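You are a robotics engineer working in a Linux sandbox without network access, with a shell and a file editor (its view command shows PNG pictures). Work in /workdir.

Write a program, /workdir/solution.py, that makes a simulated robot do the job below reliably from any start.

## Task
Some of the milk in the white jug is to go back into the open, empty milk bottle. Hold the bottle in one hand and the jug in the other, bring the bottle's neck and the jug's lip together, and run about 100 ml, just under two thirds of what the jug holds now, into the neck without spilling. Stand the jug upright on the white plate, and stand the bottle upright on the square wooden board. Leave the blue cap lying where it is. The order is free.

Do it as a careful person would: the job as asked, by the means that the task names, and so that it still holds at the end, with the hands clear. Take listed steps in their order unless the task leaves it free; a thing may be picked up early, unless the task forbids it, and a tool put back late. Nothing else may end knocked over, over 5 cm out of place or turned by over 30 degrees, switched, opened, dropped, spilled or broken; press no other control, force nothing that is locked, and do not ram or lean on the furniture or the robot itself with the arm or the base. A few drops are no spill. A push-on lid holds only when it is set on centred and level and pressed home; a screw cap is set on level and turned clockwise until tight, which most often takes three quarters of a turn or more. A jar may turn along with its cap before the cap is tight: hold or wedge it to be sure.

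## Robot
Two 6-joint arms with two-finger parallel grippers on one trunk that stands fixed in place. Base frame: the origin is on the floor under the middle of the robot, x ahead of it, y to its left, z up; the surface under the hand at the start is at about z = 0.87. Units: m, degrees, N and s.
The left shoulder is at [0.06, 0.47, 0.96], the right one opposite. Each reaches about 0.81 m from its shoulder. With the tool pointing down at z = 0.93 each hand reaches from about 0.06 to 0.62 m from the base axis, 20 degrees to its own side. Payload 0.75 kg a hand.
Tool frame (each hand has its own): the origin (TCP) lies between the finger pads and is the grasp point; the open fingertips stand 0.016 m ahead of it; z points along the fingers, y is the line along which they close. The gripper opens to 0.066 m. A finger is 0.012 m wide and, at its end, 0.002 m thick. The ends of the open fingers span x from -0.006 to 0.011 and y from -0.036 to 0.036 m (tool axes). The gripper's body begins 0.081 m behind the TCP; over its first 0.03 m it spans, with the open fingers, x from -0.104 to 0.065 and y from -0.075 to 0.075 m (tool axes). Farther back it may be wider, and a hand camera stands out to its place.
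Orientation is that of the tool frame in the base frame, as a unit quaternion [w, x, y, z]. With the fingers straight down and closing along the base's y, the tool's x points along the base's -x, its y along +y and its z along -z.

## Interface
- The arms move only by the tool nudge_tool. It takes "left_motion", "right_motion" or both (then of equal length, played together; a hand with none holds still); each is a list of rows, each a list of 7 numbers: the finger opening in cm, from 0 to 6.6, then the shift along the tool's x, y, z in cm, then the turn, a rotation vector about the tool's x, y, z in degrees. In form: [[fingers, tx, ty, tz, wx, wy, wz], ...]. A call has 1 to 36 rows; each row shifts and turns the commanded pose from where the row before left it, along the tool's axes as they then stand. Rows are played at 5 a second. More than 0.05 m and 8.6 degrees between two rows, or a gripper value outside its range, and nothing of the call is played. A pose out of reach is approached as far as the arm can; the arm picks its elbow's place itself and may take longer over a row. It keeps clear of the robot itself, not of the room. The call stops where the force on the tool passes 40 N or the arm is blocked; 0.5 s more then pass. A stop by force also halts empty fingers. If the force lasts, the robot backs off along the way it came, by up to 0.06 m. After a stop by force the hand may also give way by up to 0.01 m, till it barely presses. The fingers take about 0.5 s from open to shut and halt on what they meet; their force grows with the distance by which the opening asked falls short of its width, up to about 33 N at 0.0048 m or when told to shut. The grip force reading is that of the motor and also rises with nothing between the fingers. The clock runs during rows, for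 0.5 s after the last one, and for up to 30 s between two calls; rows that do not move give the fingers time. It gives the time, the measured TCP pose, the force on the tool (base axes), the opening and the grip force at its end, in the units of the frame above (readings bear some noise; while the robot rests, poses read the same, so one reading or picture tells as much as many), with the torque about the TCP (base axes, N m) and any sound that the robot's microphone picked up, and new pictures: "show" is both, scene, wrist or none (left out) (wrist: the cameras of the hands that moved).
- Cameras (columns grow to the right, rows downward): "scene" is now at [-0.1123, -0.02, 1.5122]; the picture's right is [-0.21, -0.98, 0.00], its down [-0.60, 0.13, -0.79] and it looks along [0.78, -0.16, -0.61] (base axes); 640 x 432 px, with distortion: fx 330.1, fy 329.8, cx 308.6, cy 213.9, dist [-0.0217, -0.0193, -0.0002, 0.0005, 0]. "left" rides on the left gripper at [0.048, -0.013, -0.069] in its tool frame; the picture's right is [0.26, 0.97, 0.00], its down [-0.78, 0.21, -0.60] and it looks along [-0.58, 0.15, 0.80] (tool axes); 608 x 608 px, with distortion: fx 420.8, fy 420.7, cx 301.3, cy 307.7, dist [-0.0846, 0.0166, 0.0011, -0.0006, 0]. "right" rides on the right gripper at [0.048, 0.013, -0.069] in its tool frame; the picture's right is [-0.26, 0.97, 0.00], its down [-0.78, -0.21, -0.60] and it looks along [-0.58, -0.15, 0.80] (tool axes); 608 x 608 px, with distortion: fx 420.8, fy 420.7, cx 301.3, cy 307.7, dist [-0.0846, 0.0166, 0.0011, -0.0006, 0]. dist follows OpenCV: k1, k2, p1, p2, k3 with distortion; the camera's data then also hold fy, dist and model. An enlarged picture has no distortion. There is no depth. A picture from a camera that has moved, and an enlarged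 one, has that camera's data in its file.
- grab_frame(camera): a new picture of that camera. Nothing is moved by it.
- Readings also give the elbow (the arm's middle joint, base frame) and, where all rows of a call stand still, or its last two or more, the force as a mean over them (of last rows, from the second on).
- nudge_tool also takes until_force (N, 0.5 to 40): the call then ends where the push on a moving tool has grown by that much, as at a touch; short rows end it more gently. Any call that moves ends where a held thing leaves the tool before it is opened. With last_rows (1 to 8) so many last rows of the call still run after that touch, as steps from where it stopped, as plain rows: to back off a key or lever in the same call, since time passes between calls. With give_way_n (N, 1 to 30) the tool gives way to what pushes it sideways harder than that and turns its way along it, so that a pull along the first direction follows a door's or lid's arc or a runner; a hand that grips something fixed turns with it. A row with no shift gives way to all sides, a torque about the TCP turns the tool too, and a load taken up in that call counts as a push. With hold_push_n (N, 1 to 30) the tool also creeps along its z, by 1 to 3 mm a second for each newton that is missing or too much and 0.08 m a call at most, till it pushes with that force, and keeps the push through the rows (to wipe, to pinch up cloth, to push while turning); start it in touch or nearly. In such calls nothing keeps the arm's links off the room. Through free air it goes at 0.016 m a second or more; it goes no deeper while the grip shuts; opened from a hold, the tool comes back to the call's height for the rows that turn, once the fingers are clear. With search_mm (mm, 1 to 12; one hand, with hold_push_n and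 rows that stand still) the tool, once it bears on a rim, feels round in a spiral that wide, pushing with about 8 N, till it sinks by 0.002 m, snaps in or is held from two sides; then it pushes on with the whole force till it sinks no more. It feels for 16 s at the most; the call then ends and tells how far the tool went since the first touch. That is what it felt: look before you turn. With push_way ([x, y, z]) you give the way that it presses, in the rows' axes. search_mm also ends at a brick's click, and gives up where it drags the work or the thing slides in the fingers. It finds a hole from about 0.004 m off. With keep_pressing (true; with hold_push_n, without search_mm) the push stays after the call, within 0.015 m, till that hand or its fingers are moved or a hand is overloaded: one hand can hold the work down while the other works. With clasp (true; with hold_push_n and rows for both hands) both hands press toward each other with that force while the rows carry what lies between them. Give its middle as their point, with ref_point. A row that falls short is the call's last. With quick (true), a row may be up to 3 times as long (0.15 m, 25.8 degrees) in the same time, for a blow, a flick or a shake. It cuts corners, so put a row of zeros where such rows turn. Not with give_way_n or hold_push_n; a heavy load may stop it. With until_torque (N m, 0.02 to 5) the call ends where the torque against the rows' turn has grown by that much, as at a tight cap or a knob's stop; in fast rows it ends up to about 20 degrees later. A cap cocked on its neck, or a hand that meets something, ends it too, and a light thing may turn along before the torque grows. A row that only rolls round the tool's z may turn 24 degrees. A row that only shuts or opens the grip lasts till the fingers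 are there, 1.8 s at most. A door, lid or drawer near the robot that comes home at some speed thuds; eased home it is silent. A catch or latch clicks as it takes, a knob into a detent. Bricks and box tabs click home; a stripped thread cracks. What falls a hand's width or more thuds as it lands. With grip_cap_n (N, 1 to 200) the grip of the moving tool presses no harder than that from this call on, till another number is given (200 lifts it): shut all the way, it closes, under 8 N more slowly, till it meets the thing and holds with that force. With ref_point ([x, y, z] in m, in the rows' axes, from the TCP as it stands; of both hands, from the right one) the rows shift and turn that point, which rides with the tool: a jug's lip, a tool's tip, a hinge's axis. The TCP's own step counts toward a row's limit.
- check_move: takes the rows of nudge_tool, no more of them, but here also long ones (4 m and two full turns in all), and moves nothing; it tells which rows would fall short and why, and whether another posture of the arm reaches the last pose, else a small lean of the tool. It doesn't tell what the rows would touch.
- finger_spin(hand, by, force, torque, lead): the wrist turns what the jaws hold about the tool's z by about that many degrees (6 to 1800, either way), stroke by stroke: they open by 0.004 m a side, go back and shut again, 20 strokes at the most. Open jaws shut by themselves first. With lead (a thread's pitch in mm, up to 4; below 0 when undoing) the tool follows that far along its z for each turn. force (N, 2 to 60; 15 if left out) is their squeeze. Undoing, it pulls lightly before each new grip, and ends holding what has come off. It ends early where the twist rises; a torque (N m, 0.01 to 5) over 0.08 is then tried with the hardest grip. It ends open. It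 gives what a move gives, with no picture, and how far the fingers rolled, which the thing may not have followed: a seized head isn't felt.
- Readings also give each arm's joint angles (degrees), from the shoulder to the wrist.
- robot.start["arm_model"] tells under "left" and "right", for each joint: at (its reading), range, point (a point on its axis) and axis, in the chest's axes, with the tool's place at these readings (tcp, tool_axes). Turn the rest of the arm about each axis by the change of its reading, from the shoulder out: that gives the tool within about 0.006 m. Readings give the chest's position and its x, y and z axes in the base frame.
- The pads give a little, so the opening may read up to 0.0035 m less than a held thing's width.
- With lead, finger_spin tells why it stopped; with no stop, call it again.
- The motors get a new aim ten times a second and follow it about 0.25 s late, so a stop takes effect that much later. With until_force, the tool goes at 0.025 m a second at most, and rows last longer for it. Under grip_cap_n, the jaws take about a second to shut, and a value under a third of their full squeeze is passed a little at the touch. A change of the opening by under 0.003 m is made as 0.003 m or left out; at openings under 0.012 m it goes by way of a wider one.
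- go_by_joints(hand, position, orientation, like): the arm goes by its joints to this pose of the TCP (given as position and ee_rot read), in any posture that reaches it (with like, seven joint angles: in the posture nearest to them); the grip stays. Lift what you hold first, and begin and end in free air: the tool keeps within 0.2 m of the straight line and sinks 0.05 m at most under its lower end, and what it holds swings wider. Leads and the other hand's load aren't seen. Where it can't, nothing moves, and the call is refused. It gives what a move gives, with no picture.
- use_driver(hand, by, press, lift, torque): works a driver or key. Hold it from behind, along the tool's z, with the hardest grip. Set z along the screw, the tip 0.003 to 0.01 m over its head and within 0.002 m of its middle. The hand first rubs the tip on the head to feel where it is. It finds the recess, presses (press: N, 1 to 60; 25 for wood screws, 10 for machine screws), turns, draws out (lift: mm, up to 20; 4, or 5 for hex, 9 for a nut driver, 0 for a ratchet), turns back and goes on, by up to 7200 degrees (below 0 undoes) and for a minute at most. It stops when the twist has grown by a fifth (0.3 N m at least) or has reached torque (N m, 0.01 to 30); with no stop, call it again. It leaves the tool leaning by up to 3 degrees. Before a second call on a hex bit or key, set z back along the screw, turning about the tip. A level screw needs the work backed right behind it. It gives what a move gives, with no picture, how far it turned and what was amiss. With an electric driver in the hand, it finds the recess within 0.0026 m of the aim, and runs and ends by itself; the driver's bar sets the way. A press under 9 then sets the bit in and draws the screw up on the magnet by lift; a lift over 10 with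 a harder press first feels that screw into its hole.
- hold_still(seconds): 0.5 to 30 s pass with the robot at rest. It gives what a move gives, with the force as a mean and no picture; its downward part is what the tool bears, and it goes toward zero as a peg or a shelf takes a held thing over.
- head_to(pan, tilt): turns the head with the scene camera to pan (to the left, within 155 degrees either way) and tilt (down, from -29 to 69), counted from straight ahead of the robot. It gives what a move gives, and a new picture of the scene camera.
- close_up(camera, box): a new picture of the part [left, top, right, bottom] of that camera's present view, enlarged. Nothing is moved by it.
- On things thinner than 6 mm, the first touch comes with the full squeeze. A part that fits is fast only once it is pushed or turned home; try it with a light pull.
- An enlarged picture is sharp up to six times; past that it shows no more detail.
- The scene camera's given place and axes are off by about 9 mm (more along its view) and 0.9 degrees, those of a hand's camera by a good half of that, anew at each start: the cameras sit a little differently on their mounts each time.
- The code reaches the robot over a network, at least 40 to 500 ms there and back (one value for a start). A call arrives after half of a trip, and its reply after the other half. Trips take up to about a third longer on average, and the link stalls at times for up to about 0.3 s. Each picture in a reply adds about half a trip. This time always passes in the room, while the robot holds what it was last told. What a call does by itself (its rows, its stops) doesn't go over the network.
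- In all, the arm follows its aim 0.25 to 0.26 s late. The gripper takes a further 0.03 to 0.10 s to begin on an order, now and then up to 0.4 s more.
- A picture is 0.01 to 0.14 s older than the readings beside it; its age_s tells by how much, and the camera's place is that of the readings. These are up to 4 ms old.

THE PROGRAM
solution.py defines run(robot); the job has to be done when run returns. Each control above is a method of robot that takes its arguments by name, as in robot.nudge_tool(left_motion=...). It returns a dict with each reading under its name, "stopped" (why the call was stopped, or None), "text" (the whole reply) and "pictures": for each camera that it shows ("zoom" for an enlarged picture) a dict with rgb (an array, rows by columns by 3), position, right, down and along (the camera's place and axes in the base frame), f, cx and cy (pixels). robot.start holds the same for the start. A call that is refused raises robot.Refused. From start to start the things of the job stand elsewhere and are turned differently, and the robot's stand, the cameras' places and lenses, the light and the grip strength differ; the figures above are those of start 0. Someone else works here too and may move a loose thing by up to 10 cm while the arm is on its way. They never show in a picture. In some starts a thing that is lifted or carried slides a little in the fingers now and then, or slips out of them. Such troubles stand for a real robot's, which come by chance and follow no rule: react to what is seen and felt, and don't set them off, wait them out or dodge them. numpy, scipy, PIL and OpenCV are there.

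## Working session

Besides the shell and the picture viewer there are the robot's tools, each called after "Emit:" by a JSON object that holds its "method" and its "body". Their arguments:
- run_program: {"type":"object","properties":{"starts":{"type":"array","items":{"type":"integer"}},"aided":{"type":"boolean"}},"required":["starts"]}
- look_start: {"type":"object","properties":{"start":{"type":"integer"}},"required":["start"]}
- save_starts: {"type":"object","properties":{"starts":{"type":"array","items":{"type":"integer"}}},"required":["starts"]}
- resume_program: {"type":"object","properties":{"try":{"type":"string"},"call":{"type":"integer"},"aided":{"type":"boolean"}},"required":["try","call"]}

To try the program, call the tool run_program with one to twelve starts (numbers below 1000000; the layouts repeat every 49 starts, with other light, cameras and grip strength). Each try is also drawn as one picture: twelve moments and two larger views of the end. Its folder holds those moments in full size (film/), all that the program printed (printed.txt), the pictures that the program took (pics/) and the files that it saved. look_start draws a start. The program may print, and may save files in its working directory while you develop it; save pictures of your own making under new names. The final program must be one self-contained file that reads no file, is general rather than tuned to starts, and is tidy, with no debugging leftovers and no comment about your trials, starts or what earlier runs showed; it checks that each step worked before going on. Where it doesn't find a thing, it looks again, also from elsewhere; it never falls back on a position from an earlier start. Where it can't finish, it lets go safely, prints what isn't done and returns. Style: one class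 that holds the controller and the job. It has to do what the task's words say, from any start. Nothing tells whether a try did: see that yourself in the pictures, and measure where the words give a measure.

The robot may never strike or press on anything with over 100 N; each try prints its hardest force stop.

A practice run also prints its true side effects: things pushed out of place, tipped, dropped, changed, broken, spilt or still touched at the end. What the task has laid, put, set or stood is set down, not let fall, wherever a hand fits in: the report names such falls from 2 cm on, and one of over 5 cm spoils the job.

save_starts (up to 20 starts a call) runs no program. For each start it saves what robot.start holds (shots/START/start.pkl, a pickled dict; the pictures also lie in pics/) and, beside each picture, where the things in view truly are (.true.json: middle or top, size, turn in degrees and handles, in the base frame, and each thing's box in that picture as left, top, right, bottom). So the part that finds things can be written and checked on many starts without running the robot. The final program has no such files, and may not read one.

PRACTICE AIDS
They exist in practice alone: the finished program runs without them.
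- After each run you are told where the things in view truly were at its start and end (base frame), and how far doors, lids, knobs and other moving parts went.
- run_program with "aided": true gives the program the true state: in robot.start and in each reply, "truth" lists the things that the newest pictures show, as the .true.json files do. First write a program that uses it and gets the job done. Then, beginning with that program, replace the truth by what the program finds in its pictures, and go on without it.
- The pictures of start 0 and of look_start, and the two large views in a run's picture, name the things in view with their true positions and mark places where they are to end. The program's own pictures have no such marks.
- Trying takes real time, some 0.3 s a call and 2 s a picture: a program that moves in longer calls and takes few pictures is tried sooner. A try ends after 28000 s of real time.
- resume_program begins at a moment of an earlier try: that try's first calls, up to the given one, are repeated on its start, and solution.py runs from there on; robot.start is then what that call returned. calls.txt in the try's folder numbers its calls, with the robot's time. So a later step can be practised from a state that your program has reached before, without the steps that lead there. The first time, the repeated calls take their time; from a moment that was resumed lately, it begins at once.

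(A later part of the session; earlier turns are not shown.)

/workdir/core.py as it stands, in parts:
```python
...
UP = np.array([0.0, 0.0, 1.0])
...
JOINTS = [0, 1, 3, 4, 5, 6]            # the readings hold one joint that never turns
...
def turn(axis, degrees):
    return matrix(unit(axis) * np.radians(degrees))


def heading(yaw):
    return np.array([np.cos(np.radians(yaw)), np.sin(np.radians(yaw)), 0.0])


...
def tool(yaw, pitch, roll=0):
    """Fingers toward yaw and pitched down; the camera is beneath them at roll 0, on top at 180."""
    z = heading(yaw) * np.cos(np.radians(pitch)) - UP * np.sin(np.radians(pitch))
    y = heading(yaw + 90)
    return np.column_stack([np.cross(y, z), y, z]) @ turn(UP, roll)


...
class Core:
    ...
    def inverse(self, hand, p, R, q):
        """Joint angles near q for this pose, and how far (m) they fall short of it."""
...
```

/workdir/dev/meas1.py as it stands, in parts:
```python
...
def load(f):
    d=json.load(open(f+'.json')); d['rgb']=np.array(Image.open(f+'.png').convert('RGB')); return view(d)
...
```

```bash
cd /workdir; cat > dev/t10.py <<'E'
from util import *
np.set_printoptions(precision=0,suppress=True,linewidth=200)
c=Core(None,pickle.load(open('shots/0/start.pkl','rb'))); S=np.array([0.06,-0.47,0]); G=tool(90,22); g=np.array([0.08,0,-0.05])
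log=pickle.load(open('runs/016_start32/log.pkl','rb'))
for i,r in enumerate(log):
    if 'right_joint angles' in r and i in (2,5,7,9,11,12,25,26,29,30,31,33,36): print(i,np.array(r['right_joint angles'])[JOINTS],np.array(r['left_joint angles'])[JOINTS])
for d in (0.28,0.32,0.36,0.42,0.48,0.54,0.60,0.66):
    print('d',d)
    for rel in (-120,-100,-80,-60,-40,-20,0,20):
        jp=S+heading(35)*d+UP; Rj=turn(UP,35+rel); q=np.array([20,0,110,60,-30,-60.]); Q=[];E=[]
        for off in (g-G[:,2]*0.14+[-0.05,0,0.045],g-G[:,2]*0.06,g,g+UP*0.1):
            q,e=c.inverse('right',jp+Rj@off,Rj@G,q); Q.append(q); E.append(e)
        if d in(0.32,0.42,0.54) or max(E)>0.002: print('   %4d'%rel,'ok ' if max(E)<0.002 else 'BAD',Q[0],Q[2]) if d in(0.32,0.42,0.54) else print('   %4d BAD'%rel,end='')
E
python dev/t10.py
```

```text
11 [   2.    8.  129.   98.   53. -136.] [ -0. -19.  91.   0. 109.  -0.]
12 [   2.    8.  129.   98.   53. -136.] [ -0. -19.  91.   0. 109.  -0.]
25 [ -0.  24.  76.  69.  79. -98.] [  53.   21.   76.  -74.   31. -103.]
30 [ 11.  21.  56.  65.  67. -99.] [  68.   24.   70.  -71.   30. -107.]
31 [  22.   20.   55.   59.   53. -106.] [  68.   24.   70.  -71.   30. -107.]
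33 [  26.   10.   68.   61.   43. -117.] [  68.   24.   70.  -71.   30. -107.]
36 [  28.    5.   76.   62.   38. -122.] [  68.   24.   70.  -71.   30. -107.]
d 0.28
   -120 BAD   -100 BAD    -40 BAD    -20 BAD      0 BAD     20 BADd 0.32
   -120 ok  [111. -40. 150. 116. -96. -65.] [ 46. -24. 165.  63. -43. -37.]
   -100 ok  [115. -75. 160. 112. -92. -95.] [  14.  -21.  163.  160.   31. -167.]
    -80 ok  [ -45.  -54.  156.   68.   86. -101.] [  -1.  -10.  153.  113.   47. -144.]
    -60 ok  [ -36.  -25.  142. -115.  -90.   61.] [ -4.   2. 139. -89. -60.  43.]
    -40 ok  [ -27.   -5.  123. -120.  -97.   56.] [  -1.   12.  125. -103.  -72.   46.]
    -20 BAD [ -17.   11.  103. -125. -101.   54.] [   4.   20.  110. -114.  -84.   48.]
      0 BAD [  -8.   26.   78. -128. -101.   56.] [  10.   28.   97. -122.  -96.   48.]
     20 BAD [  -1.   46.   40. -121. -101.   66.] [  17.   35.   84. -130. -101.   46.]
d 0.36
   -100 BAD    -20 BAD      0 BAD     20 BADd 0.42
   -120 ok  [ 80. -27. 143. 104. -68. -70.] [ 41.  -4. 147.  56. -41. -33.]
   -100 ok  [  48.  -47.  154.  108.  -23. -100.] [ 23.  -3. 145.  -3. -30.   2.]
    -80 ok  [ -1. -38. 149. -99. -43.  81.] [ 11.   4. 136. -56. -39.  35.]
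    -60 ok  [ -14.  -15.  133. -105.  -70.   66.] [  7.  14. 121. -84. -53.  49.]
    -40 ok  [ -12.    5.  111. -113.  -87.   63.] [   7.   24.  105. -101.  -68.   56.]
    -20 BAD [  -7.   23.   85. -118. -101.   65.] [  10.   34.   86. -112.  -83.   60.]
      0 BAD [  -1.   45.   46. -117. -101.   74.] [  15.   45.   66. -118. -100.   63.]
     20 BAD [   4.   66.   20.  -66. -101.  171.] [  20.   57.   42. -121. -101.   66.]
d 0.48
      0 BAD     20 BADd 0.54
   -120 ok  [ 63.  -7. 126.  97. -52. -70.] [ 39.  14. 122.  62. -36. -42.]
   -100 ok  [ 41. -19. 137.  72. -16. -65.] [ 27.  15. 120.   5. -23.  -4.]
    -80 ok  [ 15. -14. 132. -83. -28.  70.] [ 18.  20. 110. -58. -29.  44.]
    -60 ok  [   2.    2.  115. -100.  -57.   71.] [ 14.  30.  94. -89. -46.  64.]
    -40 ok  [  -1.   21.   88. -110.  -79.   74.] [  13.   42.   72. -105.  -66.   73.]
    -20 BAD [   1.   45.   47. -113. -101.   83.] [  15.   60.   37. -112.  -88.   84.]
      0 BAD [   4.   66.   20.  -76. -101.  171.] [  17.   66.   20.  -84. -101.  171.]
     20 BAD [  8.  66.  20. -64. -92. 171.] [ 20.  66.  20. -70. -94. 171.]
d 0.6
    -20 BAD      0 BAD     20 BADd 0.66
    -40 BAD    -20 BAD      0 BAD     20 BAD
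```

```bash
cd /workdir; cat > dev/t10.py <<'E'
from util import *
np.set_printoptions(precision=0,suppress=True,linewidth=200)
c=Core(None,pickle.load(open('shots/0/start.pkl','rb'))); S=np.array([0.06,-0.47,0]); G=tool(90,22); g=np.array([0.08,0,-0.05])
for d in (0.28,0.32,0.38,0.46,0.54,0.62):
    print('d',d)
    for rel in (-85,-70,-55,-40,-25):
        jp=S+heading(35)*d+UP; Rj=turn(UP,35+rel); q=np.array([0,0,125,80,70,-120.]); Q=[];E=[]
        for off in (g-G[:,2]*0.12+[-0.05,0,0.045],g-G[:,2]*0.06,g,g+UP*0.1):
            q,e=c.inverse('right',jp+Rj@off,Rj@G,q); Q.append(q); E.append(e)
        print('   %4d'%rel,'ok ' if max(E)<0.002 else 'BAD',Q[0],Q[2])
E
python dev/t10.py
```

```text
d 0.28
    -85 ok  [ -68.  -63.  160.   65.  104. -103.] [  -8.  -19.  162.  111.   48. -142.]
    -70 ok  [ -50.  -40.  152.   64.   95. -116.] [ -11.   -9.  152.   95.   58. -140.]
    -55 ok  [ -39.  -23.  142.   61.   95. -124.] [ -10.   -0.  142.   84.   67. -138.]
    -40 ok  [ -30.   -9.  129.   58.   99. -128.] [  -6.    7.  132.   74.   74. -137.]
    -25 ok  [ -22.    2.  116.   54.  105. -130.] [  -1.   14.  121.   67.   82. -136.]
d 0.32
    -85 ok  [-29. -61. 159.  69.  68. -90.] [   1.  -13.  156.  121.   43. -147.]
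    -70 ok  [ -33.  -38.  151.   70.   80. -111.] [  -4.   -4.  146.  101.   54. -140.]
    -55 ok  [ -29.  -20.  139.   66.   87. -121.] [  -4.    4.  136.   87.   63. -136.]
    -40 ok  [ -23.   -6.  126.   62.   94. -124.] [  -1.   12.  125.   77.   72. -134.]
    -25 ok  [ -17.    6.  111.   58.  102. -126.] [   2.   18.  114.   68.   81. -132.]
d 0.38
    -85 ok  [  2. -48. 155.  76.  36. -90.] [  10.   -3.  146.  131.   38. -150.]
    -70 ok  [ -14.  -30.  146.   78.   63. -110.] [   4.    4.  136.  106.   48. -139.]
    -55 ok  [ -17.  -13.  133.   72.   76. -117.] [   3.   11.  125.   90.   59. -132.]
    -40 ok  [ -14.    1.  118.   66.   87. -120.] [   4.   19.  113.   79.   69. -128.]
    -25 ok  [ -10.   13.  101.   62.   98. -120.] [   7.   26.  101.   70.   80. -126.]
d 0.46
    -85 ok  [  16.  -28.  146.   98.   22. -108.] [  16.    8.  131.  136.   32. -150.]
    -70 ok  [   1.  -17.  137.   86.   49. -111.] [  11.   14.  121.  108.   42. -133.]
    -55 ok  [  -5.   -3.  123.   77.   67. -114.] [   9.   21.  109.   90.   54. -124.]
    -40 ok  [  -5.   10.  105.   70.   81. -114.] [   9.   29.   95.   79.   66. -119.]
    -25 ok  [  -3.   24.   85.   65.   94. -112.] [  11.   38.   80.   71.   79. -115.]
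d 0.54
    -85 ok  [  22.  -12.  133.  113.   18. -121.] [  20.   19.  113.  134.   26. -145.]
    -70 ok  [   9.   -4.  123.   90.   41. -110.] [  16.   25.  103.  103.   37. -124.]
    -55 ok  [   3.    8.  108.   79.   60. -109.] [  13.   32.   89.   86.   51. -113.]
    -40 ok  [   1.   21.   89.   71.   77. -107.] [  13.   42.   72.   75.   66. -107.]
    -25 ok  [   2.   37.   62.   67.   93. -102.] [  14.   54.   48.   69.   82. -100.]
d 0.62
    -85 ok  [  25.    2.  117.  112.   15. -119.] [  23.   30.   93.  122.   19. -130.]
    -70 ok  [  15.    9.  107.   88.   37. -105.] [  19.   37.   81.   92.   33. -107.]
    -55 ok  [   9.   20.   91.   77.   57. -101.] [ 16.  47.  63.  77.  50. -97.]
    -40 BAD [  6.  35.  66.  70.  75. -96.] [ 16.  63.  30.  68.  69. -85.]
    -25 BAD [  7.  65.  20.  70.  99. -76.] [ 17.  66.  20.  69.  99. -44.]
```

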